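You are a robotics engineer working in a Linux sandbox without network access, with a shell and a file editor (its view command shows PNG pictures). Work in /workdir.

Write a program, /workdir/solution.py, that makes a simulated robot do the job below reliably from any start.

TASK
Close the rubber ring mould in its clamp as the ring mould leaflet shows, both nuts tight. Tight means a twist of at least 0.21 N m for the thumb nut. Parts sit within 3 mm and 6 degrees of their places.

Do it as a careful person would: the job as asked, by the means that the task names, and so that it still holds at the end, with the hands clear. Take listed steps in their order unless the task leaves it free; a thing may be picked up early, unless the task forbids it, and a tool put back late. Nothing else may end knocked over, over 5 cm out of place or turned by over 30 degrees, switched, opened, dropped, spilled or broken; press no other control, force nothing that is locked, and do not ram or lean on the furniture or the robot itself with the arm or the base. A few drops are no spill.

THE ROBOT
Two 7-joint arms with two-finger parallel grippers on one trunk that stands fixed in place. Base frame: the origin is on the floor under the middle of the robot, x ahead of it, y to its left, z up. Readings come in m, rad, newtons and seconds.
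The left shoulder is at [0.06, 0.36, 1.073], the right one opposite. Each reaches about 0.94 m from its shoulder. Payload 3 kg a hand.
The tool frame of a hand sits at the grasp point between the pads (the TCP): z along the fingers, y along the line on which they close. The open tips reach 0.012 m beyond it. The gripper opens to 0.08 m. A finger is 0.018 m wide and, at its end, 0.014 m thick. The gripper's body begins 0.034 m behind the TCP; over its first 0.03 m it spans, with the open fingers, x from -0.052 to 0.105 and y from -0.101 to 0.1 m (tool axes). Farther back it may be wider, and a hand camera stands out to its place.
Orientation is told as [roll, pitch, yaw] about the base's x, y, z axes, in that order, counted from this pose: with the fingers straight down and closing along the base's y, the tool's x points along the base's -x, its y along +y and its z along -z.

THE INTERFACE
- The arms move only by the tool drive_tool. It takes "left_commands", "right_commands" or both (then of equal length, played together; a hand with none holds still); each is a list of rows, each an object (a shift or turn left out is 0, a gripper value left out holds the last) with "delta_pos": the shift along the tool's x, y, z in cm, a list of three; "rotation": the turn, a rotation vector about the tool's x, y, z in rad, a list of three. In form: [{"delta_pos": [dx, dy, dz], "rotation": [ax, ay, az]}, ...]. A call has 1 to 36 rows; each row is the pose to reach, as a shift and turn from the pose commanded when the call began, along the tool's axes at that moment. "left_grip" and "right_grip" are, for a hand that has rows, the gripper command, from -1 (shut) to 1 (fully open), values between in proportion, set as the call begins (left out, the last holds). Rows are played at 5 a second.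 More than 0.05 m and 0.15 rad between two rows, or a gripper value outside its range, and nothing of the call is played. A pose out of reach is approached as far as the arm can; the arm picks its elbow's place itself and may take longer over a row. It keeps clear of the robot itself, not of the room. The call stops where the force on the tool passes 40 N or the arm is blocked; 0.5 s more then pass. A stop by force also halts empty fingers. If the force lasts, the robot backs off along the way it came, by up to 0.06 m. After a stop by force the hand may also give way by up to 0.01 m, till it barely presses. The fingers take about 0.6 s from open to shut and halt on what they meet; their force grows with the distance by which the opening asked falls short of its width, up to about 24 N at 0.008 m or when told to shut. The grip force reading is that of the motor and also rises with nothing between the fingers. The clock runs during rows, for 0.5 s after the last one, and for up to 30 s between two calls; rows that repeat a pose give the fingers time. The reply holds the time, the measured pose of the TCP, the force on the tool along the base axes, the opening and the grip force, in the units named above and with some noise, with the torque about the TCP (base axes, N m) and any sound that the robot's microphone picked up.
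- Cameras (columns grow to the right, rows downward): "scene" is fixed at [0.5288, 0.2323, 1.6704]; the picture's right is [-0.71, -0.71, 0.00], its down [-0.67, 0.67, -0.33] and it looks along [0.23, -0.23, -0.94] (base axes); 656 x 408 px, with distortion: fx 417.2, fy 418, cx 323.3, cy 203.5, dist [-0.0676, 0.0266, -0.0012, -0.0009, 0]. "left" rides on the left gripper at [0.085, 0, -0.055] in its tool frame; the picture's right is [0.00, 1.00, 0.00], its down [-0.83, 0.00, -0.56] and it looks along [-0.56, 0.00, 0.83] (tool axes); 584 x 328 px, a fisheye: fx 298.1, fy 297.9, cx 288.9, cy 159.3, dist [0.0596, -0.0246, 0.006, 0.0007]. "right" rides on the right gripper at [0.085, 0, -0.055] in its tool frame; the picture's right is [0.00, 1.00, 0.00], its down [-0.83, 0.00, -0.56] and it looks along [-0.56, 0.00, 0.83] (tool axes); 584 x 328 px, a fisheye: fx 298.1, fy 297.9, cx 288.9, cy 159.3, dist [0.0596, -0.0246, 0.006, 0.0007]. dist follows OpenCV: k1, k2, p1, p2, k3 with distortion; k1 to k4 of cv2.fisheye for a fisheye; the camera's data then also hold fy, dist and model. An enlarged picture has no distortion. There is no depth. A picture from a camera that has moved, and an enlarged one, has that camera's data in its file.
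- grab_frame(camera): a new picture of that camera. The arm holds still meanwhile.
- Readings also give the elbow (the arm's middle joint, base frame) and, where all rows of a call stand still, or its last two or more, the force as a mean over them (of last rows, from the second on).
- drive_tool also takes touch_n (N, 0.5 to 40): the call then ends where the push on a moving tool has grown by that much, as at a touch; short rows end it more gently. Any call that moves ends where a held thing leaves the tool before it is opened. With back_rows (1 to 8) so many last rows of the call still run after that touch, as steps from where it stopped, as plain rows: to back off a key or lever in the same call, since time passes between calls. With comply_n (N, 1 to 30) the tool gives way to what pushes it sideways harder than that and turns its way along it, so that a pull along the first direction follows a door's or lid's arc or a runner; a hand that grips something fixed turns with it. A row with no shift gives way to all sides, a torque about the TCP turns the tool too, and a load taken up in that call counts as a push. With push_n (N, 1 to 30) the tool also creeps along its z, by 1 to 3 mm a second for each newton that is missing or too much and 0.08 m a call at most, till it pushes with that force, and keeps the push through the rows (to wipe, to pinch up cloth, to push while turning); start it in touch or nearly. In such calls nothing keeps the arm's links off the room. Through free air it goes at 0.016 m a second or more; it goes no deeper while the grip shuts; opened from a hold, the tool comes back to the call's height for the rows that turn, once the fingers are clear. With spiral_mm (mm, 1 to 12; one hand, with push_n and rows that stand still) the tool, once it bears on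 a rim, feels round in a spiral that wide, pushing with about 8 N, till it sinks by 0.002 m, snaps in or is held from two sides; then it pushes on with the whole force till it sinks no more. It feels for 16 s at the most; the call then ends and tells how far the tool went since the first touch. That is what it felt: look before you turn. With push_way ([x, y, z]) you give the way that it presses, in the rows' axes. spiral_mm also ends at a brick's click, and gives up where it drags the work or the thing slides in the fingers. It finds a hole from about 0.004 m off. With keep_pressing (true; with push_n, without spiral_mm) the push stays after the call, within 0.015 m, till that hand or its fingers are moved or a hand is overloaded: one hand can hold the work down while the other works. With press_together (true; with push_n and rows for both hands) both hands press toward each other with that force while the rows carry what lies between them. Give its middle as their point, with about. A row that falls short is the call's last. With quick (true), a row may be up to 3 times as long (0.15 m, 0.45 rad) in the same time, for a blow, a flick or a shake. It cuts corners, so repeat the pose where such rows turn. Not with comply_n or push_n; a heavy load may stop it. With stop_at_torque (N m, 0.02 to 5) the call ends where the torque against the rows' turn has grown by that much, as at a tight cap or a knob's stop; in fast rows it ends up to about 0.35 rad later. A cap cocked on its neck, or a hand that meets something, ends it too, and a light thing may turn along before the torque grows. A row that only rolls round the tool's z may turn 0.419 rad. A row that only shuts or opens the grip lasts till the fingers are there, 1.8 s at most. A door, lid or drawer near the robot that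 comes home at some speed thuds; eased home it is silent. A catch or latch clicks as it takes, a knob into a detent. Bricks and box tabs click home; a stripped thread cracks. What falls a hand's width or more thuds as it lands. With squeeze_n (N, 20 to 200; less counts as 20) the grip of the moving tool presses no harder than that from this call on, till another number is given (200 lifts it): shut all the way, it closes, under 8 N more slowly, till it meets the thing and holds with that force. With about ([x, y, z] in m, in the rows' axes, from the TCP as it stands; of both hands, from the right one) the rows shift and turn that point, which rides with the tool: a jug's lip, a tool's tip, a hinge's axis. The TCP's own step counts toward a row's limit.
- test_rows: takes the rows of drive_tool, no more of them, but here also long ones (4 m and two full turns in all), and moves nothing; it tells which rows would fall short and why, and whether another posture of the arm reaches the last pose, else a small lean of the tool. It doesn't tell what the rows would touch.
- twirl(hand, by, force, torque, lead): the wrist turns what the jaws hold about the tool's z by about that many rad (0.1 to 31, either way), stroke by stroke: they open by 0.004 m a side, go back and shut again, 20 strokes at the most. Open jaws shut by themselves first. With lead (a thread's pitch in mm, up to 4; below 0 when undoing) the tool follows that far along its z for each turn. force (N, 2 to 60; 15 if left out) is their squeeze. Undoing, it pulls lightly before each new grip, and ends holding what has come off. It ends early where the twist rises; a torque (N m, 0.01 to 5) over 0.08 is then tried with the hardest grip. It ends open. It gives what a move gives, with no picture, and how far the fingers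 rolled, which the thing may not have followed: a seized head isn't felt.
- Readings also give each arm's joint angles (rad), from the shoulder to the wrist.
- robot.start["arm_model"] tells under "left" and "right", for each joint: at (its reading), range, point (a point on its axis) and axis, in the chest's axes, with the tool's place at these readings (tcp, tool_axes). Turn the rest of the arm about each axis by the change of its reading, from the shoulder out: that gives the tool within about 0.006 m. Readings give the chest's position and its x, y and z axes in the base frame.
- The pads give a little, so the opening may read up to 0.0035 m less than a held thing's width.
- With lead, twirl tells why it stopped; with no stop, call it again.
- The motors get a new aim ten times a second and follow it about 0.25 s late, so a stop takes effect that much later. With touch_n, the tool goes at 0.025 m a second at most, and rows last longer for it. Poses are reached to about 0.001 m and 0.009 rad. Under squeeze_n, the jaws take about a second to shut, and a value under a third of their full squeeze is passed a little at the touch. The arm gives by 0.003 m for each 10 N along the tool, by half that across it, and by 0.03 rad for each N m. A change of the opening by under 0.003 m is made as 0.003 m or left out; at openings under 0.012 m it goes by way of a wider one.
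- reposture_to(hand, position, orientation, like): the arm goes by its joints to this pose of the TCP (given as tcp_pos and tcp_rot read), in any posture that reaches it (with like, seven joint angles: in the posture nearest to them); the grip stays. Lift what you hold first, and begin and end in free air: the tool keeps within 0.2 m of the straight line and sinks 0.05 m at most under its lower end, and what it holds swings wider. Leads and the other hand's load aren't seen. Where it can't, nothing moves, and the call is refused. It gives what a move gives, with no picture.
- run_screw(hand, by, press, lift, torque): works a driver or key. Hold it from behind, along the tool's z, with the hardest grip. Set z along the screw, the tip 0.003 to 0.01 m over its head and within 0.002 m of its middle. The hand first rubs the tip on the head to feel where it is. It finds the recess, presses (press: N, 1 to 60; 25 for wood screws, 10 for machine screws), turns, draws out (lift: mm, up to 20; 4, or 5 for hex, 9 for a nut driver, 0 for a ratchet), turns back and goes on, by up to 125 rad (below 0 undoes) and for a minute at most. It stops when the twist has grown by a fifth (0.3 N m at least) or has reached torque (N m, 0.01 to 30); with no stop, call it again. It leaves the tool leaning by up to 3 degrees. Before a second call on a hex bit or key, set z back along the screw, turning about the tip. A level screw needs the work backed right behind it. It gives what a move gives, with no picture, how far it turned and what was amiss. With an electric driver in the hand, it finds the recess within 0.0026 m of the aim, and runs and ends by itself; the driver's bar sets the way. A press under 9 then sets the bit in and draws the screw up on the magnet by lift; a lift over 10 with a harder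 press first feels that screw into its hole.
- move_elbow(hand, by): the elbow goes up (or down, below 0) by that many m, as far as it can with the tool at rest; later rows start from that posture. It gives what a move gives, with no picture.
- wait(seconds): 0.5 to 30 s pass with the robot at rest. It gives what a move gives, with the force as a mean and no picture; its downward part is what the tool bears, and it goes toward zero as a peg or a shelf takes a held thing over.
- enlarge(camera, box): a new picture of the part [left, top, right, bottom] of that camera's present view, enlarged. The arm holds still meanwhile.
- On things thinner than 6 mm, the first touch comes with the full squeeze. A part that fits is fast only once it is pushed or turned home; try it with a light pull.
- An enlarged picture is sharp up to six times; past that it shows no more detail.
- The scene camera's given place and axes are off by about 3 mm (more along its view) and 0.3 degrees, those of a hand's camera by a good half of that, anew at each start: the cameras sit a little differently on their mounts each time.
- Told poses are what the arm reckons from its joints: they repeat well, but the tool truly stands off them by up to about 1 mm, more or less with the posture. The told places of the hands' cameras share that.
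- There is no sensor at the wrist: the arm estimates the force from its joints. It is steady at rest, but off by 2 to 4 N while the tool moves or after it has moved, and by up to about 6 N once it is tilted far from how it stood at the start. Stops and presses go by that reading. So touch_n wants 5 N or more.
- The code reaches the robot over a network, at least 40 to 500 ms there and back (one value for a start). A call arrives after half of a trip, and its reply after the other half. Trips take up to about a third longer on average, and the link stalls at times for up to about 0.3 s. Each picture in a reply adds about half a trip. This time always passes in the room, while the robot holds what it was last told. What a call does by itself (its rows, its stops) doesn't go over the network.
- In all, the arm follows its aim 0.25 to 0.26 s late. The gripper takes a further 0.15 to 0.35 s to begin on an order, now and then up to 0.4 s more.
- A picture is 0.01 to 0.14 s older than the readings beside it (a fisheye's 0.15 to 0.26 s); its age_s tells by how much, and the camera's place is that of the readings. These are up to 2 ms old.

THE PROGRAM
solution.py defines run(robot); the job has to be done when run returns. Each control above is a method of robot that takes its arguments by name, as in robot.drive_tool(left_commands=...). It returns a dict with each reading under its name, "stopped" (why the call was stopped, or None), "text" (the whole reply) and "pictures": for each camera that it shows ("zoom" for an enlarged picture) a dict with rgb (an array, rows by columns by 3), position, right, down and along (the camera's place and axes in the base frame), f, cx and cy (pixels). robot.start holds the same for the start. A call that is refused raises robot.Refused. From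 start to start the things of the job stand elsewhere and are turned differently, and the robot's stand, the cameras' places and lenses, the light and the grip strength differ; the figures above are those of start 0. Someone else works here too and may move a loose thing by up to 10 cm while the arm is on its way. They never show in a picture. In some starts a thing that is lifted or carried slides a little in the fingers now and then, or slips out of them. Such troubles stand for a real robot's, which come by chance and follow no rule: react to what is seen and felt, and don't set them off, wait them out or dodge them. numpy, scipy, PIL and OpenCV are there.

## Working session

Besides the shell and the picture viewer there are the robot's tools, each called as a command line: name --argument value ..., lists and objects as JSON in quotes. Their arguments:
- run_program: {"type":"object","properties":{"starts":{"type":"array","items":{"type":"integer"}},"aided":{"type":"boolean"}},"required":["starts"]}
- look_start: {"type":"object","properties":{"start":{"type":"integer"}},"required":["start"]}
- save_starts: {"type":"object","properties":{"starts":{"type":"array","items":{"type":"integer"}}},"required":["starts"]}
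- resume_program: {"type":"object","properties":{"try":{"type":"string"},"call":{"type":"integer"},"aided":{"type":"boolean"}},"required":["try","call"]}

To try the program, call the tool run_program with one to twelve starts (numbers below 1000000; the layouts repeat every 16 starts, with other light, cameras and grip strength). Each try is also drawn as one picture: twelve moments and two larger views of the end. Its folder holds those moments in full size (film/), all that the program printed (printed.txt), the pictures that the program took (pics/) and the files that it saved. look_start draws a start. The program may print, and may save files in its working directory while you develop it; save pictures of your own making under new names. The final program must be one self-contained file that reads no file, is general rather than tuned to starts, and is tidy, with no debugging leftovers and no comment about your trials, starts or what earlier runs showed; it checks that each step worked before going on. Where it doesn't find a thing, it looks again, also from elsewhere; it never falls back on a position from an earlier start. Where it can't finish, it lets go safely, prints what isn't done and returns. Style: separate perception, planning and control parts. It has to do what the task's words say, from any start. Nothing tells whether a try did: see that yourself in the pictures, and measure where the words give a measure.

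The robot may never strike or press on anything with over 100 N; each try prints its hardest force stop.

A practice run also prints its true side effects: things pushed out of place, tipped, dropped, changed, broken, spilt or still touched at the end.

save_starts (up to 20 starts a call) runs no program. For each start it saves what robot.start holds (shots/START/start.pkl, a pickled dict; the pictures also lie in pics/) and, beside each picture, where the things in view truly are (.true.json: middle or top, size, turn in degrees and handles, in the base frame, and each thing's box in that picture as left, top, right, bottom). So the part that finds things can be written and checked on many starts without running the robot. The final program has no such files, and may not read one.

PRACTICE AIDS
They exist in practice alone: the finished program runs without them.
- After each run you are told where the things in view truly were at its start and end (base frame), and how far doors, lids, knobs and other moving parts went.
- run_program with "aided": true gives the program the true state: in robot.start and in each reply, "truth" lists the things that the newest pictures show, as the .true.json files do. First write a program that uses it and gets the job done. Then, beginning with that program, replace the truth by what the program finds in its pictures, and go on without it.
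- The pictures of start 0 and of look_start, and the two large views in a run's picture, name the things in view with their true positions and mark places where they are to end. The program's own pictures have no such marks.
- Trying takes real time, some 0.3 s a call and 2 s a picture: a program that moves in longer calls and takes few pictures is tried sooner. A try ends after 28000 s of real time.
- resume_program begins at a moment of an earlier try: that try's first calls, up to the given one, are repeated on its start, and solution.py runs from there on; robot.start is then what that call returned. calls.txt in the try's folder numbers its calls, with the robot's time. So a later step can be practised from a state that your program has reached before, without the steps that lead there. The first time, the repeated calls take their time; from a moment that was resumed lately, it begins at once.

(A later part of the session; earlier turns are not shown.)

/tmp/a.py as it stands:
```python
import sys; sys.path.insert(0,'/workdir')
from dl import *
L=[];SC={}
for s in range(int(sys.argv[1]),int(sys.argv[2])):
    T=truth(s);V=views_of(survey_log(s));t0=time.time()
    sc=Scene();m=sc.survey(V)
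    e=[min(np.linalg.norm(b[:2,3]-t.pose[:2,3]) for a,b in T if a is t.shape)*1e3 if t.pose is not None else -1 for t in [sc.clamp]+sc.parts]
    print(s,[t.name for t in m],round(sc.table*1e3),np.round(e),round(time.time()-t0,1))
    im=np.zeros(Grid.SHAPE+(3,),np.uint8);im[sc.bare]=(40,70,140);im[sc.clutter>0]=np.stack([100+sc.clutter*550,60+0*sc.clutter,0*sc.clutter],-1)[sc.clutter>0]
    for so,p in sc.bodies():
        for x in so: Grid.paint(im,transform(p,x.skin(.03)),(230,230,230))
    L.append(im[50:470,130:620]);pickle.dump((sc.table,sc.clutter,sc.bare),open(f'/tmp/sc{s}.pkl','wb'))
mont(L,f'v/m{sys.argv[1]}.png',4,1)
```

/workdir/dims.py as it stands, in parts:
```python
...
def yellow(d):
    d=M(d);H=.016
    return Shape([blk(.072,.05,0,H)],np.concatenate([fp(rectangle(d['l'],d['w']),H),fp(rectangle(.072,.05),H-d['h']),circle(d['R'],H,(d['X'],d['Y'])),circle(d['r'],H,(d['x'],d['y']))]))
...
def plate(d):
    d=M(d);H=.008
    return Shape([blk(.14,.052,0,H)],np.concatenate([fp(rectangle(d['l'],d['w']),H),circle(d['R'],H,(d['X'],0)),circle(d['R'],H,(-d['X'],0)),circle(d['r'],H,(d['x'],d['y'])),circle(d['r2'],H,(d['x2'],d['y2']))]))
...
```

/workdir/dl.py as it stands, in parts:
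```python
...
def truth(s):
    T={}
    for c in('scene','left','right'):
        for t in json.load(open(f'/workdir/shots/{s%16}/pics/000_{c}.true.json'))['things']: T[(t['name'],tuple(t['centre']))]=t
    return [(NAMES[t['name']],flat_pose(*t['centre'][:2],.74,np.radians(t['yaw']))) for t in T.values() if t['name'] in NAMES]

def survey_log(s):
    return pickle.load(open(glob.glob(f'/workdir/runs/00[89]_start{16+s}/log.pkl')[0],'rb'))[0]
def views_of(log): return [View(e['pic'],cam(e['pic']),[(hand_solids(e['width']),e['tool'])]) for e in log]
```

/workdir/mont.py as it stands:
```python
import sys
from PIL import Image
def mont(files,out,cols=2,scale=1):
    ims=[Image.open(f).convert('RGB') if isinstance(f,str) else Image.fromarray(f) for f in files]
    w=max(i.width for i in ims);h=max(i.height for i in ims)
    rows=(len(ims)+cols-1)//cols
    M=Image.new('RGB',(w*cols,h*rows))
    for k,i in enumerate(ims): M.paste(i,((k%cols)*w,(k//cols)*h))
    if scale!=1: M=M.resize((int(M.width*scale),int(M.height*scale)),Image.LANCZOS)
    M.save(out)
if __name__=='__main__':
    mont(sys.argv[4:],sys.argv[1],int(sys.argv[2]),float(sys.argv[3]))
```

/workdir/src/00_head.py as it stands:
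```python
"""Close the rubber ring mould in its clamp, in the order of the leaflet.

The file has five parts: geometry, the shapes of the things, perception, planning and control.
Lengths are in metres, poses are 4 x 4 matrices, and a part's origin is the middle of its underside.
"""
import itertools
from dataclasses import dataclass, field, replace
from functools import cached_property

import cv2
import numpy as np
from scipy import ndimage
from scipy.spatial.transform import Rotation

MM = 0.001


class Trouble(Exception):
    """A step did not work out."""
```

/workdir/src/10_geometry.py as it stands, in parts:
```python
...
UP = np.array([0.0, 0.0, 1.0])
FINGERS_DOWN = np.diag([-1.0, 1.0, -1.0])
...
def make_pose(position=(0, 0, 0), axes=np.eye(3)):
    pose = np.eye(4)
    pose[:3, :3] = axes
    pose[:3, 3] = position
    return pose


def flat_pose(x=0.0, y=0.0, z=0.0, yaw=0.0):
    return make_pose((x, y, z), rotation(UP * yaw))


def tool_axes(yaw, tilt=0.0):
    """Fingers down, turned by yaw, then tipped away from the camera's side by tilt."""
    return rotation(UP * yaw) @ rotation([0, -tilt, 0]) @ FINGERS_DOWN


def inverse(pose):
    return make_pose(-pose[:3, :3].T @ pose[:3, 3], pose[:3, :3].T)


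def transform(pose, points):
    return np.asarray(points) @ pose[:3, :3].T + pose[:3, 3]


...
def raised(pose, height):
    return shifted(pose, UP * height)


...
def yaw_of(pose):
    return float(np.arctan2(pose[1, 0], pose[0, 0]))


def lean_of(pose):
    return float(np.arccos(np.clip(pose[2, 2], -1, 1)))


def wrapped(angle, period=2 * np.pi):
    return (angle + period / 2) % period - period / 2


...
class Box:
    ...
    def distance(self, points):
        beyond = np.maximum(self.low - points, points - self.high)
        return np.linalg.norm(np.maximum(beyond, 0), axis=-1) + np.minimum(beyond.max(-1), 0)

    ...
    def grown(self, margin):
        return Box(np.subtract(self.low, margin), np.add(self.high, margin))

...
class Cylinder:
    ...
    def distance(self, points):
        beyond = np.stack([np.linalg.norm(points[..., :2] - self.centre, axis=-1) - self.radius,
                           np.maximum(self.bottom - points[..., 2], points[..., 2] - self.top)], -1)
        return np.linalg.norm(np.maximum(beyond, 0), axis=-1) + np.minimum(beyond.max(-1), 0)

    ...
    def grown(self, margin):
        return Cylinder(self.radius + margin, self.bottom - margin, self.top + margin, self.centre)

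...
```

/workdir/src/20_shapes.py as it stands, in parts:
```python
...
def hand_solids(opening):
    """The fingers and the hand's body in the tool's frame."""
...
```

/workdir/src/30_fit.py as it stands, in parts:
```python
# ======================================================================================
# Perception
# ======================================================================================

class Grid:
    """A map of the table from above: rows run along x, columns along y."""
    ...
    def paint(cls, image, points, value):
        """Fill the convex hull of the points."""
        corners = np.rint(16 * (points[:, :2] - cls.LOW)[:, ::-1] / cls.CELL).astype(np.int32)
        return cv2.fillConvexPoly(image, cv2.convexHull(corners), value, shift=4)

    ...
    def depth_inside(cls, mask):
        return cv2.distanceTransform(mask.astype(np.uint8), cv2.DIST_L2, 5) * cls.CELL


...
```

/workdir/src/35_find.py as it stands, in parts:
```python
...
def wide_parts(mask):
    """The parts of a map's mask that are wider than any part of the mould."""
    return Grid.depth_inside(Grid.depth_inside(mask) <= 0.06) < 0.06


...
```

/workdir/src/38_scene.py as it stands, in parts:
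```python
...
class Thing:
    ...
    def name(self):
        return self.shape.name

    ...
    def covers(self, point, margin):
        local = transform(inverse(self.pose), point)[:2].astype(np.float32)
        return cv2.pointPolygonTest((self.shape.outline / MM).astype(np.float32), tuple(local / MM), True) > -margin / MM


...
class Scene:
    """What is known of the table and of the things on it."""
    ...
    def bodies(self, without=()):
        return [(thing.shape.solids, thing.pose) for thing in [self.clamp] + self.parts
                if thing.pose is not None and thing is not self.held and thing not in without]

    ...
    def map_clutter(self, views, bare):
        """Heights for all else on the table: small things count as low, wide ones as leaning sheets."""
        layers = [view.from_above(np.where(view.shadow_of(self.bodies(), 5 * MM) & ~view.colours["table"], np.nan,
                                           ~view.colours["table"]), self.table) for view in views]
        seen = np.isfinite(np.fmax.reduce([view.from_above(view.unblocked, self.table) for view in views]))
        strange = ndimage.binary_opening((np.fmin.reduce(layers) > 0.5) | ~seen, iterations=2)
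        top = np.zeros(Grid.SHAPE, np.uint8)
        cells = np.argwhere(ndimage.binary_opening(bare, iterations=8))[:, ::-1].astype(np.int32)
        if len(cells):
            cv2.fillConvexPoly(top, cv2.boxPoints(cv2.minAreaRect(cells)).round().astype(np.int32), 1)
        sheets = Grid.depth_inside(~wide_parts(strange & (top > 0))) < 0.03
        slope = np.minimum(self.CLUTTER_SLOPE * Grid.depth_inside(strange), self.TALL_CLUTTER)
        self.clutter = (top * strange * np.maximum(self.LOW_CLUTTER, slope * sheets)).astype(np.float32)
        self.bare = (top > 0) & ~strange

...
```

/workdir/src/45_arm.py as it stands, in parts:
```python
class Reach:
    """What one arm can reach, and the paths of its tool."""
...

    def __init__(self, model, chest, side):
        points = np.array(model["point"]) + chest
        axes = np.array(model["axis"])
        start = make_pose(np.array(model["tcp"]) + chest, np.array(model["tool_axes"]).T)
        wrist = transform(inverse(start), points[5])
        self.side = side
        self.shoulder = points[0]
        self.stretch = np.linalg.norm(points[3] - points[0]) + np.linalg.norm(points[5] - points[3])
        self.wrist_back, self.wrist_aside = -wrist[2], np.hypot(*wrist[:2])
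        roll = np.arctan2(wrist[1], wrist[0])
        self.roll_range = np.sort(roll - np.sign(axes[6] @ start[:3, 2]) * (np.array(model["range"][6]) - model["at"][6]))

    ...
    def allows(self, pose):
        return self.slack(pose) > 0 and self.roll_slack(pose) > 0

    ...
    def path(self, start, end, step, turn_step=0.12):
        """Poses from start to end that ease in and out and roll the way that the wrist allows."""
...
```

View /workdir/v/a.png

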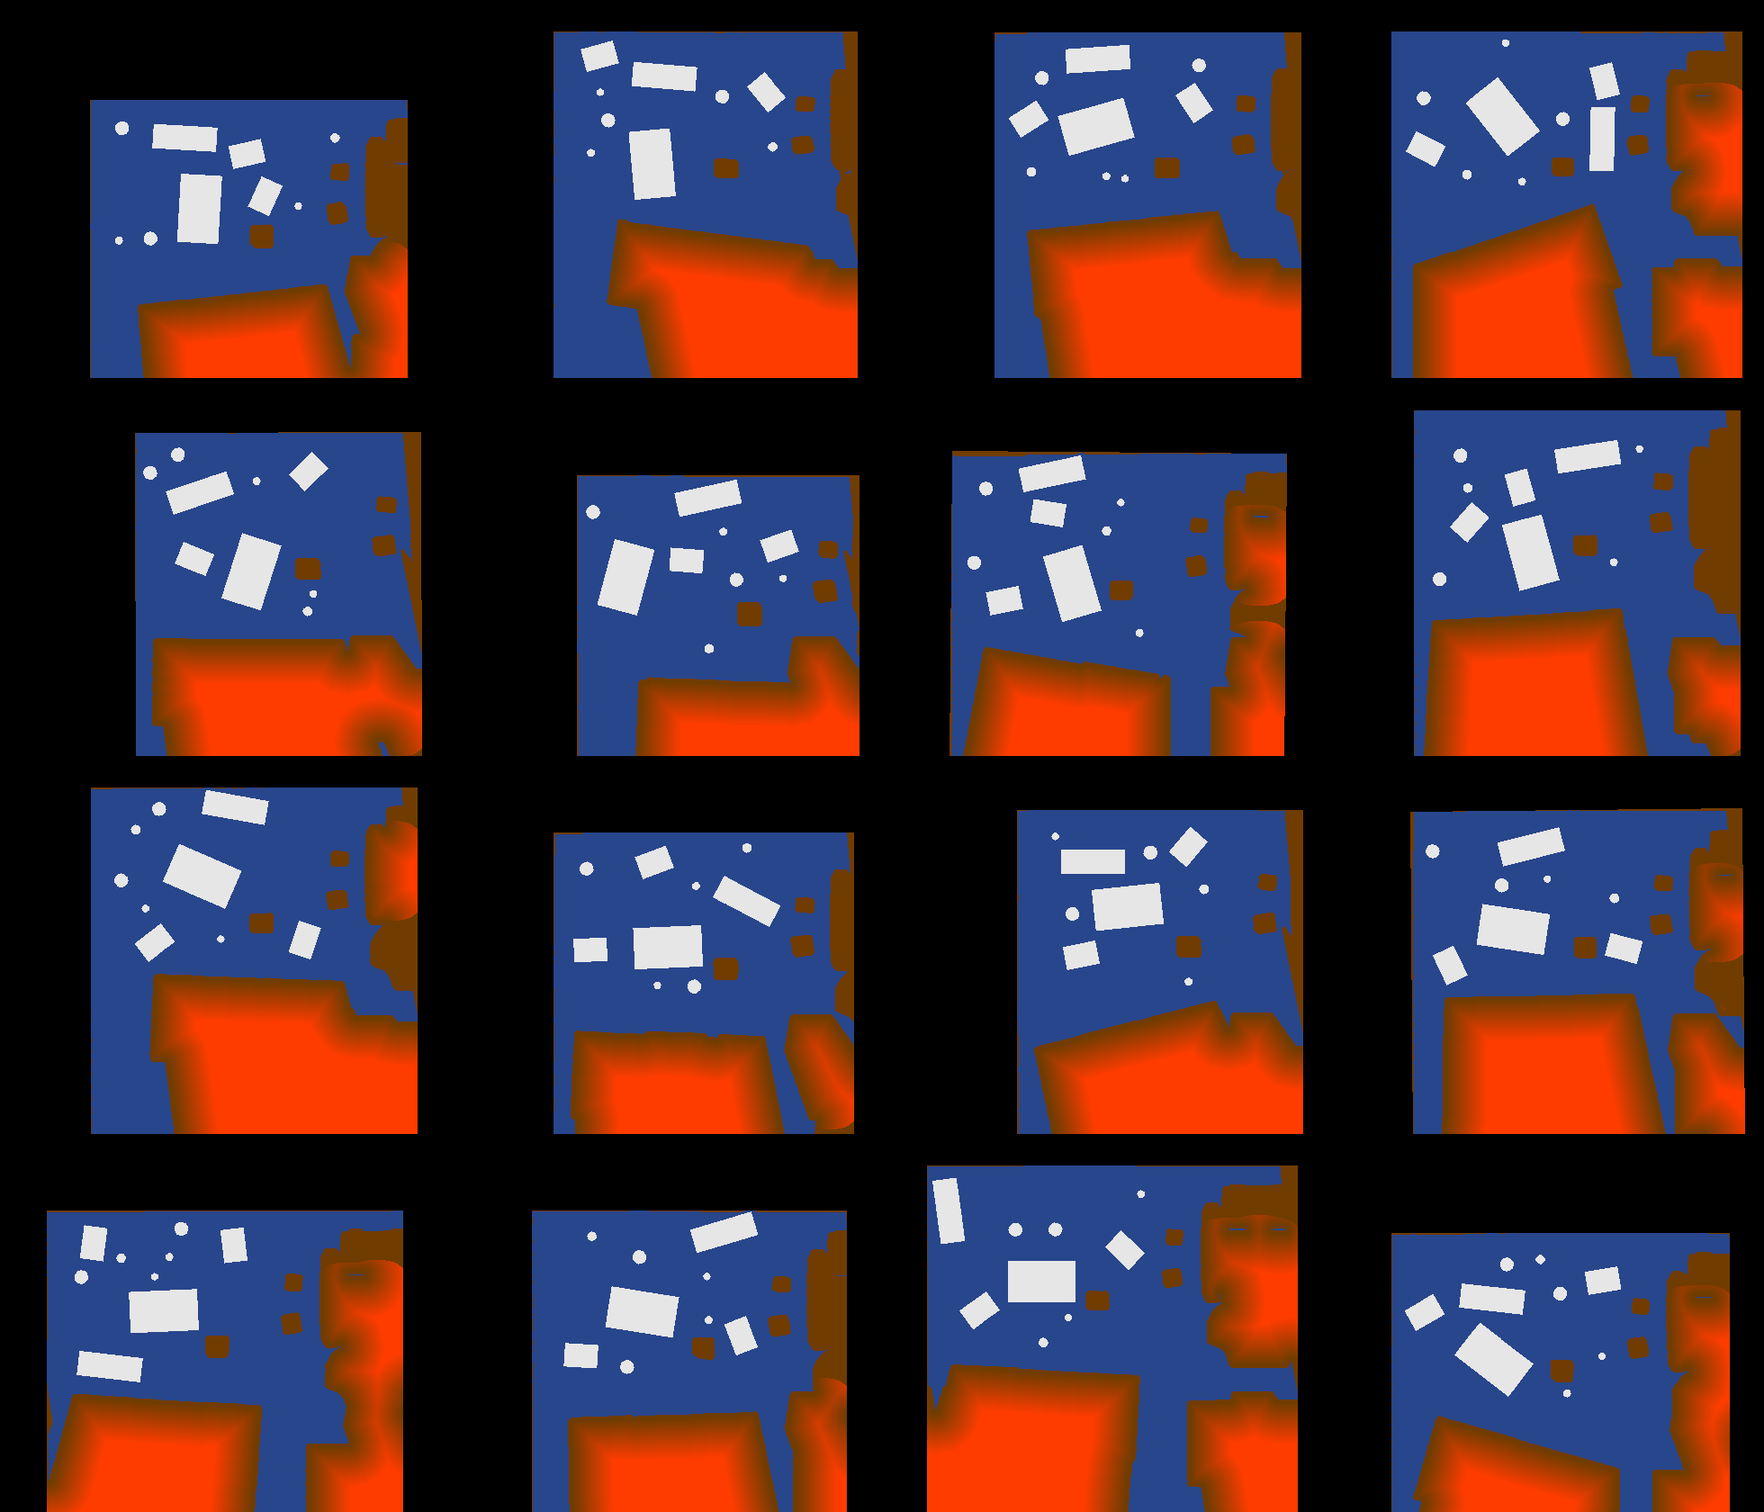

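```bash
cd /workdir && python - <<'E'
s=open('src/38_scene.py').read()
s=s.replace('''        sheets = Grid.depth_inside(~wide_parts(strange & (top > 0))) < 0.03
''','''        strange_on_top = ndimage.binary_opening(strange & (top > 0), iterations=3)
        sheets = Grid.depth_inside(~wide_parts(strange_on_top)) < 0.03
''').replace("(top * strange * np.maximum","(strange_on_top * np.maximum")
open('src/38_scene.py','w').write(s)
s=open('src/45_arm.py').read()
if not s.startswith('# ==='):
    s='''# ======================================================================================
# Planning
# ======================================================================================

'''+s
s=s.replace('''    def __init__(self, model, chest, side):
''','''    def __init__(self, model, chest):
''').replace("        self.side = side\n","")
open('src/45_arm.py','w').write(s)
E
cat > src/47_plan.py <<'E'
FINGER_GAP = 4 * MM
HOVER = 45 * MM
TIP_HEIGHTS = {CLAMP: 13.5 * MM, YELLOW: 7 * MM, PINK: 4 * MM, PLATE: 2 * MM, STOUT: 10 * MM, SLIM: 10 * MM,
               NUT: 4 * MM, BUSH: 22 * MM}
GRIP_OFFSETS = {CLAMP: (9 * MM,), YELLOW: (0.0, 6 * MM, -6 * MM), PINK: (0.0, 6 * MM, -6 * MM), PLATE: (0.0, 6 * MM, -6 * MM)}
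TILTS = (0.0, -0.2, 0.2, -0.35, 0.35, -0.5)
ALL_YAWS = np.radians(np.arange(0, 360, 15))


@lru_cache
def hand_skin(opening):
    """Points on the hand in the tool's frame; all but the fingers are drawn a little too large."""
    fingers = [solid.skin(5 * MM) for solid in hand_solids(opening) if all(solid is not part for part in HAND_BODY)]
    return np.concatenate(fingers + [solid.grown(3 * MM).skin(9 * MM) for solid in HAND_BODY + [HAND_CAMERA]])


class Terrain:
    """The height of all that stands on the table, widened by a tight, a fair and a wide margin."""

    def __init__(self, scene, without=()):
        heights = np.zeros(Grid.SHAPE, np.float32)
        skins = [transform(pose, solid.skin(1.0)) for solids, pose in scene.bodies(without) for solid in solids]
        for skin in sorted(skins, key=lambda points: points[:, 2].max()):
            Grid.paint(heights, skin, float(skin[:, 2].max() - scene.table))
        self.heights, self.table = np.maximum(heights, scene.clutter), scene.table
        self.room = Grid.depth_inside((self.heights == 0) & scene.bare)
        self.levels = [cv2.dilate(self.heights, cv2.getStructuringElement(cv2.MORPH_ELLIPSE, (size, size))) for size in (3, 7, 13)]

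    def clearances(self, points):
        cells = Grid.cells(points)
        return np.array([(points[:, 2] - level[cells]).min() for level in self.levels]) - self.table

    def room_around(self, shape, pose):
        """How wide a strip of bare table would lie around the part at this pose."""
        footprint = np.concatenate([solid.skin(10 * MM) for solid in shape.solids[:1]])
        return float(self.room[Grid.cells(transform(pose, footprint))].min())


def pose_cost(reach, terrain, tool, skin):
    """Low for a pose well within reach and clear of everything, infinite for one that cannot be taken."""
    slack, roll_slack = reach.slack(tool), reach.roll_slack(tool)
    if slack < 0 or roll_slack < 0:
        return np.inf
    touching = terrain.clearances(transform(tool, skin)) < 0.5 * MM
    if touching[0]:
        return np.inf
    return 1.5 * touching[1] + 0.5 * touching[2] + 20 * max(0.0, 0.05 - slack) + 0.5 * max(0.0, 1 - roll_slack)


def route(reach, terrain, start, goal, skin, step):
    """Poses that rise as far as needed, cross over all things, and come down on the goal."""
    for level in np.arange(min(start[2, 3], goal[2, 3]), terrain.table + 0.36, 10 * MM):
        first, last = (raised(pose, max(0.0, level - pose[2, 3])) for pose in (start, goal))
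        if all(terrain.clearances(transform(pose, skin))[2] > 10 * MM for pose in [first] + reach.path(first, last, 12 * MM, 0.1)):
            corners = [start, first, last, goal]
            return [pose for a, b in zip(corners, corners[1:]) if not np.allclose(a, b) for pose in reach.path(a, b, step)]
    return reach.path(start, goal, step)


@dataclass
class Place:
    """Where a part is to go: a pose on a host, or on the table. It may first catch as high as entry above it."""

    offset: np.ndarray
    host: Thing = None
    entry: float = 0.0

    @property
    def pose(self):
        return self.offset if self.host is None else self.host.pose @ self.offset


@dataclass
class Move:
    """One pick and place; grip is the tool's pose in the part's frame."""

    side: str
    thing: Thing
    grip: np.ndarray
    place: Place
    cost: float


def assembly_steps(scene):
    """The parts and their places, in the leaflet's order."""
    sunk = HALF_HEIGHT - BORE_DEPTH
    return [(scene.yellow, Place(flat_pose(z=BASE_TOP), scene.clamp, RIB_TOP - BASE_TOP)),
            (scene.stout, Place(flat_pose(*STOUT_BORE, sunk), scene.yellow, BORE_DEPTH)),
            (scene.slim, Place(flat_pose(*SLIM_BORE, sunk), scene.yellow, BORE_DEPTH)),
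            (scene.pink, Place(flat_pose(z=HALF_HEIGHT), scene.yellow, STOUT.height - BORE_DEPTH)),
            (scene.plate, Place(flat_pose(z=PLATE_TOP - PLATE_HEIGHT), scene.clamp, STUD_TOP - PLATE_TOP + PLATE_HEIGHT)),
            *[(nut, Place(flat_pose(*stud, PLATE_TOP), scene.clamp, STUD_TOP - PLATE_TOP)) for nut, stud in zip(scene.nuts, STUDS)],
            (scene.bush, Place(flat_pose(*SPRUE, HALF_HEIGHT + PLATE_HEIGHT - STEM_LENGTH), scene.pink, STEM_LENGTH))]


def grip_pose(shape, yaw, tilt=0.0, offset=0.0):
    height = TIP_HEIGHTS[shape] + FINGER_TIP * np.cos(tilt) + 9.5 * MM * abs(np.sin(tilt))
    return flat_pose(yaw=yaw) @ make_pose((-offset, 0, height), tool_axes(0.0, tilt))


def grip_yaws(shape):
    if shape.is_round:
        return ALL_YAWS
    return ALL_YAWS[1::2] if shape is NUT else (0.0, np.pi)


class Planner:
    """Chooses hands, grips, free spots and viewpoints."""

    def __init__(self, scene, reaches):
        self.scene, self.reaches = scene, reaches

    def grip_costs(self, side, terrain, shape, pose, yaws, tilt, offset):
        skin = hand_skin(shape.width + 2 * FINGER_GAP)
        costs = {yaw: pose_cost(self.reaches[side], terrain, pose @ grip_pose(shape, yaw, tilt, offset), skin) for yaw in yaws}
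        return {yaw: cost for yaw, cost in costs.items() if np.isfinite(cost)}

    def move_to(self, thing, place, terrain=None):
        """The best single pick and place that takes the thing there, or None."""
        terrain = terrain or Terrain(self.scene, [thing])
        shape = thing.shape
        any_turn = shape.period < np.pi
        tilts = TILTS[:1] if shape is NUT and place.host else TILTS
        best = None
        for tilt, offset, side in itertools.product(tilts, GRIP_OFFSETS.get(shape, (0.0,)), self.reaches):
            base = 8 * abs(tilt) + 50 * abs(offset)
            if best and base >= best.cost:
                continue
            picks = self.grip_costs(side, terrain, shape, thing.pose, grip_yaws(shape), tilt, offset)
            puts = picks and self.grip_costs(side, terrain, shape, place.pose, ALL_YAWS if any_turn else (0.0, np.pi), tilt, offset)
            for (pick_yaw, pick_cost), (put_yaw, put_cost) in itertools.product(picks.items(), puts.items()):
                if any_turn or abs(wrapped(put_yaw - pick_yaw, shape.period)) < 0.01:
                    turn = abs(wrapped(yaw_of(place.pose) + put_yaw - yaw_of(thing.pose) - pick_yaw))
                    cost = base + pick_cost + put_cost + 0.1 * turn
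                    if best is None or cost < best.cost:
                        turned = replace(place, offset=place.offset @ flat_pose(yaw=put_yaw - pick_yaw))
                        best = Move(side, thing, grip_pose(shape, pick_yaw, tilt, offset), turned, cost)
        return best

    def free_spots(self, thing, terrain, turns=(0.0,)):
        """Poses on bare table for the thing, the nearest and roomiest first."""
        spots = []
        for dx, dy in itertools.product(np.arange(-0.3, 0.301, 0.015), repeat=2):
            position = np.append(thing.position[:2] + (dx, dy), self.scene.table)
            if terrain.room[Grid.cells(position)] < thing.shape.width / 2 + 12 * MM:
                continue
            for turn in turns:
                pose = flat_pose(*position, yaw_of(thing.pose) + turn)
                room = terrain.room_around(thing.shape, pose)
                if room > 12 * MM:
                    spots.append((np.hypot(dx, dy) + 0.05 * abs(turn) + 3 * max(0.0, 0.03 - room), pose))
        return [pose for _, pose in sorted(spots, key=lambda spot: spot[0])]

    def upright_slack(self, position):
        tool = make_pose(position + UP * 20 * MM, FINGERS_DOWN)
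        return {side: reach.slack(tool) for side, reach in self.reaches.items()}

    def move_aside(self, thing, then, avoid=None):
        """A move to a free spot from which the thing can go on to the given place, or None."""
        terrain = Terrain(self.scene, [thing])
        sides = [side for side, slack in self.upright_slack(then.pose[:3, 3]).items() if slack > 0]
        turns = (0.0,) if thing.shape.period < np.pi else (0.0, 0.8, -0.8, 1.6, -1.6)
        spots = (pose for pose in self.free_spots(thing, terrain, turns)
                 if any(self.upright_slack(pose[:3, 3])[side] > 0.02 for side in sides))
        for pose in itertools.islice(spots, 0, 400, 4):
            move = self.move_to(thing, Place(pose), terrain)
            if move and self.move_to(Thing(thing.shape, move.place.pose), then, terrain):
                return move
        return None

    def next_move(self, thing, place):
        """The next move that brings the thing nearer to its place: clearing it, fetching it, or the last one."""
        for other, its_place in assembly_steps(self.scene):
            if other is not thing and other in self.scene.loose and other.pose is not None \
                    and other.shape.width < thing.shape.width and thing.covers(other.position, 0.0):
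                return self.move_aside(other, self.rough_place(its_place))
        return self.move_to(thing, place) or self.move_aside(thing, place)

    def rough_place(self, place):
        """The place as it will be once its host is mounted."""
        hosts = {part: host_place for part, host_place in assembly_steps(self.scene)}
        while place.host not in self.scene.stack:
            under = hosts[place.host]
            place = replace(place, offset=under.offset @ place.offset, host=under.host)
        return place

    def studs_in_reach(self, pose, margin):
        return all(max(self.upright_slack(transform(pose, (*stud, PLATE_TOP))).values()) > margin for stud in STUDS)

    def clamp_move(self):
        """A move of the clamp to where an upright tool reaches both studs; None if it stands so already."""
        clamp = self.scene.clamp
        if self.studs_in_reach(clamp.pose, 2 * MM):
            return None
        terrain = Terrain(self.scene, [clamp])
        spots = (pose for pose in self.free_spots(clamp, terrain, np.arange(-1.5, 1.51, 0.25)) if self.studs_in_reach(pose, 8 * MM))
        for pose in itertools.islice(spots, 60):
            move = self.move_to(clamp, Place(pose), terrain)
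            if move and self.parts_stay_free(move.place.pose):
                return move
        raise Trouble("no spot was found at which both studs of the clamp are in reach")

    def parts_stay_free(self, clamp_pose):
        """Whether each loose part could still be gripped with the clamp at this pose."""
        former, self.scene.clamp.pose = self.scene.clamp.pose, clamp_pose
        free = all(self.move_to(part, Place(part.pose)) for part in self.scene.loose
                   if part.pose is not None and np.linalg.norm(part.position - clamp_pose[:3, 3]) < 0.2)
        self.scene.clamp.pose = former
        return free

    def usable(self, side, tools, skin):
        terrain = Terrain(self.scene)
        return [tool for tool in tools if self.reaches[side].allows(tool) and terrain.clearances(transform(tool, skin))[2] > 10 * MM]


def aimed_at(camera_on_tool, target, distance, yaw, tilt=0.0):
    """The tool's pose at which its camera looks straight at the target from the given distance."""
    axes = tool_axes(yaw, tilt)
    return make_pose(target - axes @ transform(camera_on_tool, (0, 0, distance)), axes)


E
sed -i 's/from functools import cached_property/from functools import cached_property, lru_cache/' src/00_head.py
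cat > /tmp/p.py <<'E'
import sys; sys.path.insert(0,'/workdir')
from dl import *
def scene_of(s):
    T=truth(s);sc=Scene();_,sc.clutter,sc.bare=pickle.load(open(f'/tmp/sc{s}.pkl','rb'));sc.table=.74
    for t in [sc.clamp]+sc.parts:
        k=[i for i,(a,b) in enumerate(T) if a is t.shape][0];t.pose=T.pop(k)[1]
    d=pickle.load(open(f'shots/{s}/start.pkl','rb'))
    return sc,Planner(sc,{k:Reach(d['arm_model'][k],np.array(d['chest position'])) for k in('left','right')})
def fmt(m):
    t=m.thing.pose@m.grip
    return f"{m.thing.name[:3]}:{m.side[0]}{'' if m.place.host else '>'+str((m.place.pose[:2,3]-m.thing.position[:2]).round(2))+str(round(wrapped(yaw_of(m.place.pose)-yaw_of(m.thing.pose)),1))}{'t%.2f'%(np.pi-lean_of(t)) if np.pi-lean_of(t)>.01 else ''} {m.cost:.1f}"
if __name__=='__main__':
  for s in range(int(sys.argv[1]),int(sys.argv[2])):
    sc,P=scene_of(s);t0=time.time();o=[]
    try:
        m=P.clamp_move()
        if m: o.append(fmt(m));sc.clamp.pose=m.place.pose
        for th,pl in assembly_steps(sc):
            for k in range(3):
                m=P.next_move(th,pl)
                if not m: o.append('NONE '+th.name);th.pose=pl.pose;sc.mounted.append(th);break
                o.append(fmt(m));m.thing.pose=m.place.pose
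                if m.place.host: sc.mounted.append(th);break
    except Trouble as e: o.append(str(e))
    print(s,' | '.join(o),round(time.time()-t0,1))
E
(python /tmp/a.py 0 8 > /tmp/o1 & python /tmp/a.py 8 16 > /tmp/o2; wait);(python /tmp/p.py 0 8 > /tmp/o1 & python /tmp/p.py 8 16 > /tmp/o2; wait); cat /tmp/o1 /tmp/o2
```

```text
0 cla:l>[0. 0.]-1.2 2.4 | NONE yellow mould half | sto:lt0.20 2.1 | sli:l 0.8 | pin:l 1.3 | pre:l 1.0 | NONE thumb nut | thu:l 0.5 | spr:rt0.20 2.1 2.8
1 yel:l 0.1 | sto:l 0.0 | sli:l 0.0 | pin:r 0.2 | pre:r 0.1 | thu:l 0.0 | thu:r 0.0 | spr:r 0.0 0.2
2 yel:l 0.2 | sto:r 0.0 | sli:l 0.1 | pin:l 0.0 | pre:r 0.0 | thu:l 0.0 | thu:l 0.0 | spr:l 0.0 0.2
3 yel:l 0.3 | sto:r 0.0 | sli:l 0.0 | pin:r 0.0 | pre:l 2.2 | thu:r 0.0 | thu:r 0.0 | spr:r 0.0 0.2
4 yel:l 0.6 | sto:l 0.6 | sli:l 0.0 | pin:l 0.3 | pre:l 0.1 | thu:l 0.0 | thu:l 0.5 | spr:l 0.0 0.1
5 cla:r>[-0.01 -0.01]0.0 0.8 | yel:l 1.4 | NONE stout core | sli:lt0.20 2.1 | pin:l 1.0 | pre:r 0.2 | thu:l 0.0 | thu:r 0.8 | spr:l 0.7 2.3
6 cla:r>[-0.03  0.  ]-1.0 1.6 | yel:r 1.2 | sto:r 0.1 | sli:r 0.4 | pin:r 0.3 | pre:r 0.3 | thu:r 0.0 | thu:r 0.6 | spr:lt0.35 3.7 1.5
7 yel:l 0.4 | sto:l 0.0 | sli:l 0.0 | pin:r 0.2 | pre:r 0.1 | thu:l 0.0 | thu:r 1.0 | spr:l 0.0 0.2
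8 yel:l 0.2 | sto:l 0.0 | sli:l 0.1 | pin:lt0.35 5.8 | pre:l 0.0 | thu:l 0.0 | thu:r 0.0 | spr:r 0.0 0.2
9 yel:l 0.0 | sto:l 0.0 | sli:lt0.20 2.8 | pin:r>[-0.01  0.  ]0.8 0.1 | pin:r 1.4 | pre:l 0.1 | thu:l 0.3 | NONE thumb nut | spr:l 0.0 2.9
10 yel:r 1.0 | sto:l 0.0 | sli:l 0.0 | pin:l 0.7 | pre:lt0.35 3.6 | thu:l 0.0 | thu:l 2.0 | spr:l 0.3 0.2
11 yel:l 0.3 | sto:l 0.0 | sli:l 0.0 | pin:r 0.1 | spr:l>[ 0.03 -0.04]0.0 0.0 | pre:l 0.0 | thu:r 0.0 | thu:l 0.0 | spr:l 0.0 0.3
12 yel:r 0.1 | sto:r 0.0 | sli:r 0.1 | pin:r 0.2 | NONE pressure plate | thu:r 0.0 | thu:r 0.0 | spr:r 0.0 1.4
13 yel:l 0.2 | sto:l 0.0 | sli:l 0.0 | pin:r 0.7 | pre:r 0.0 | thu:r>[-0.04 -0.06]1.8t0.35 4.9 | thu:r 0.6 | thu:l 0.0 | spr:l 0.0 0.3
14 yel:l 0.5 | sto:r 0.5 | sli:r 0.1 | pin:r 0.1 | pre:r 0.1 | thu:r 0.0 | thu:r 0.0 | spr:l 0.0 0.2
15 cla:r>[-0.03 -0.03]0.8t0.20 2.9 | yel:r 1.4 | sto:r 0.5 | sli:lt0.50 7.3 | pin:rt0.20 5.1 | pre:r 0.7 | thu:r 0.7 | thu:r 0.3 | spr:lt0.50 6.0 1.1
```

```bash
cd /workdir && cat > /tmp/q.py <<'E'
import sys; sys.path.insert(0,'/tmp')
from p import *
def why(sc,P,th,pose,sides,yaws=None):
    T=Terrain(sc,[th]);sh=th.shape;skin=hand_skin(sh.width+2*FINGER_GAP)
    for side in sides:
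        for tilt in TILTS+(-.6,):
            o=[]
            for y in (yaws if yaws is not None else grip_yaws(sh)):
                t=pose@grip_pose(sh,y,tilt);r=P.reaches[side]
                if r.slack(t)>-.012: o.append(f"{np.degrees(yaw_of(t@make_pose(axes=FINGERS_DOWN))):.0f}:s{r.slack(t)*1e3:.0f}{'R' if r.roll_slack(t)<0 else ''} c{T.clearances(transform(t,skin))[0]*1e3:.0f}")
            print(' ',side,tilt,'; '.join(o[:9]))
sc,P=scene_of(12);print('L12 plate');why(sc,P,sc.plate,sc.plate.pose,['right'])
sc,P=scene_of(5);print('L5 stout',sc.stout.position);why(sc,P,sc.stout,sc.stout.pose,['left'])
sc,P=scene_of(9);n=max(sc.nuts,key=lambda n:n.position[0]);print('L9 nut',n.position);why(sc,P,n,n.pose,['left'])
sc,P=scene_of(0);sc.clamp.pose=P.clamp_move().place.pose;print('L0',sc.clamp.position,yaw_of(sc.clamp.pose));why(sc,P,sc.yellow,sc.yellow.pose,['left']);why(sc,P,sc.yellow,raised(sc.clamp.pose,.012),['left'])
n=max(sc.nuts,key=lambda n:n.position[0]);print('L0 nut',n.position);why(sc,P,n,n.pose,['right'])
E
python /tmp/q.py
```

```text
L12 plate
  right 0.0 -97:s10R c-78; 83:s10 c-78
  right -0.2 -97:s21 c-75; 83:s-4 c-82
  right 0.2 -97:s-4R c-82; 83:s21 c-75
  right -0.35 -97:s27 c-78
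  right 0.35 83:s27 c-78
  right -0.5 -97:s30 c-83
  right -0.6 -97:s31 c-82
L5 stout [0.9  0.15 0.74]
  left 0.0 
  left -0.2 
  left 0.2 
  left -0.35 
  left 0.35 
  left -0.5 166:s-5 c10; -179:s-7 c10; 151:s-8R c10
  left -0.6 166:s3 c10; -179:s1 c10; -164:s-7 c10; 136:s-7R c10; 151:s0R c10
L9 nut [0.81 0.12 0.74]
  left 0.0 60:s-3 c4; 90:s-3R c-24; 120:s-3R c4; 150:s-3R c4; 180:s-3 c4; -150:s-3 c4; -120:s-3 c4; -90:s-3 c-24; -60:s-3 c4
  left -0.2 90:s7 c-21; 120:s23R c4; 150:s31R c4; 180:s30 c4; -150:s20 c4; -120:s3 c4
  left 0.2 60:s3 c4; -90:s7 c-21; -60:s23 c4; -30:s31 c4; -0:s30 c-27; 30:s20 c4
  left -0.35 90:s12 c-20; 120:s39R c-24; 150:s52R c4; 180:s51 c4; -150:s35 c4; -120:s6 c-8
  left 0.35 60:s6 c-9; -90:s12 c-20; -60:s39 c-24; -30:s52 c4; -0:s51 c-37; 30:s35 c4
  left -0.5 90:s15 c-17; 120:s51R c-29; 150:s68R c4; 180:s66 c-12; -150:s46 c4; -120:s7 c-29
  left -0.6 90:s15 c-17; 120:s57R c-40; 150:s75R c-3; -180:s73 c-28; -150:s51 c4; -120:s6 c-33
L0 [0.76 0.   0.74] -1.30235987755983
  left 0.0 103:s149R c7; -77:s149 c7
  left -0.2 103:s169R c7; -77:s125 c7
  left 0.2 103:s125R c7; -77:s169 c7
  left -0.35 103:s180R c7; -77:s104 c7
  left 0.35 103:s104R c7; -77:s180 c7
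  left -0.5 103:s188R c7; -77:s82 c7
  left -0.6 103:s192 c7; -77:s67 c7
  left 0.0 -75:s-3 c1; 105:s-3R c1
  left -0.2 105:s21R c-8
  left 0.2 -75:s21 c2
  left -0.35 105:s36R c-16
  left 0.35 -75:s36 c2
  left -0.5 105:s47R c-21
  left -0.6 105:s53R c-26
L0 nut [ 0.83 -0.11  0.74]
  right 0.0 
  right -0.2 -124:s2R c-20; 146:s-4 c2; 176:s7 c4; -154:s10 c-26
  right 0.2 -34:s-4 c4; -4:s7 c4; 26:s10 c-26; 56:s2 c-20
  right -0.35 -124:s20R c-15; -94:s-6 c4; 146:s9 c-25; 176:s27 c4; -154:s31 c-29
  right 0.35 -34:s9 c4; -4:s27 c4; 26:s31 c-29; 56:s20 c-15; 86:s-6 c4
  right -0.5 -124:s33R c4; -94:s-1 c-6; 146:s19 c-43; 176:s43 c-15; -154:s47R c-29
  right -0.6 -124:s40R c4; -94:s1 c-13; 146:s24 c-50; 176:s50 c-19; -154:s54R c-31
```

```bash
cd /workdir && cat > /tmp/q.py <<'E'
import sys; sys.path.insert(0,'/tmp')
from p import *
for s in range(16):
    T={}
    for c in('scene','left','right'):
        for t in json.load(open(f'/workdir/shots/{s}/pics/000_{c}.true.json'))['things']: T[t['name']]=t
    l=T.get('ring mould leaflet')
    if not l: print(s,'-');continue
    P=flat_pose(*l['centre'][:2],.74,np.radians(l['yaw']));o=[]
    for sh,p in truth(s):
        q=transform(inverse(P)@p,np.c_[sh.outline,0*sh.outline[:,0]])
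        o.append((round((np.abs(q[:,1]).min()-l['size'][1]/2)*1e3),sh.name[:4]))
    print(s,l['size'],l['centre'],l['yaw'],sorted(o)[:2])
sc,P=scene_of(9)
st=assembly_steps(sc)
for th,pl in st[:5]: th.pose=pl.pose;sc.mounted.append(th)
for th,pl in st[5:7]:
    T=Terrain(sc,[th]);print(th.position,len(P.free_spots(th,T)),P.upright_slack(pl.pose[:3,3]),P.move_to(Thing(NUT,flat_pose(.55,.15,.74)),pl),[p[:2,3] for p in P.free_spots(th,T)[:5]])
V=views_of(survey_log(12));mont([V[1].rgb,V[3].rgb],'v/a.png',2,1)
E
python /tmp/q.py | cut -c1-260 | grep -v '^  '
```

```text
0 -
1 [0.42, 0.193, 0.265] [0.906, 0.15, 0.873] -97.0 [(47, 'clam'), (130, 'spru')]
2 [0.42, 0.193, 0.265] [0.881, 0.103, 0.873] -84.0 [(82, 'slim'), (91, 'spru')]
3 -
4 -
5 -
6 -
7 -
8 [0.42, 0.193, 0.265] [0.887, 0.107, 0.873] -92.0 [(27, 'pink'), (42, 'yell')]
9 -
10 -
11 -
12 -
13 -
14 -
15 -
[ 0.55 -0.12  0.74] 403 {'left': np.float64(0.035676297594678164), 'right': np.float64(0.029038438659058974)} Move(side='left', thing=Thing(shape=Shape(name='thumb nut', colour='black', height=0.015, solids=[Cylinder(radius=0.0146, bottom=0.005, top=0.015, cen
[0.81 0.12 0.74] 684 {'left': np.float64(0.08634889156272185), 'right': np.float64(-0.02576185092302241)} Move(side='left', thing=Thing(shape=Shape(name='thumb nut', colour='black', height=0.015, solids=[Cylinder(radius=0.0146, bottom=0.005, top=0.015, centre=
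```

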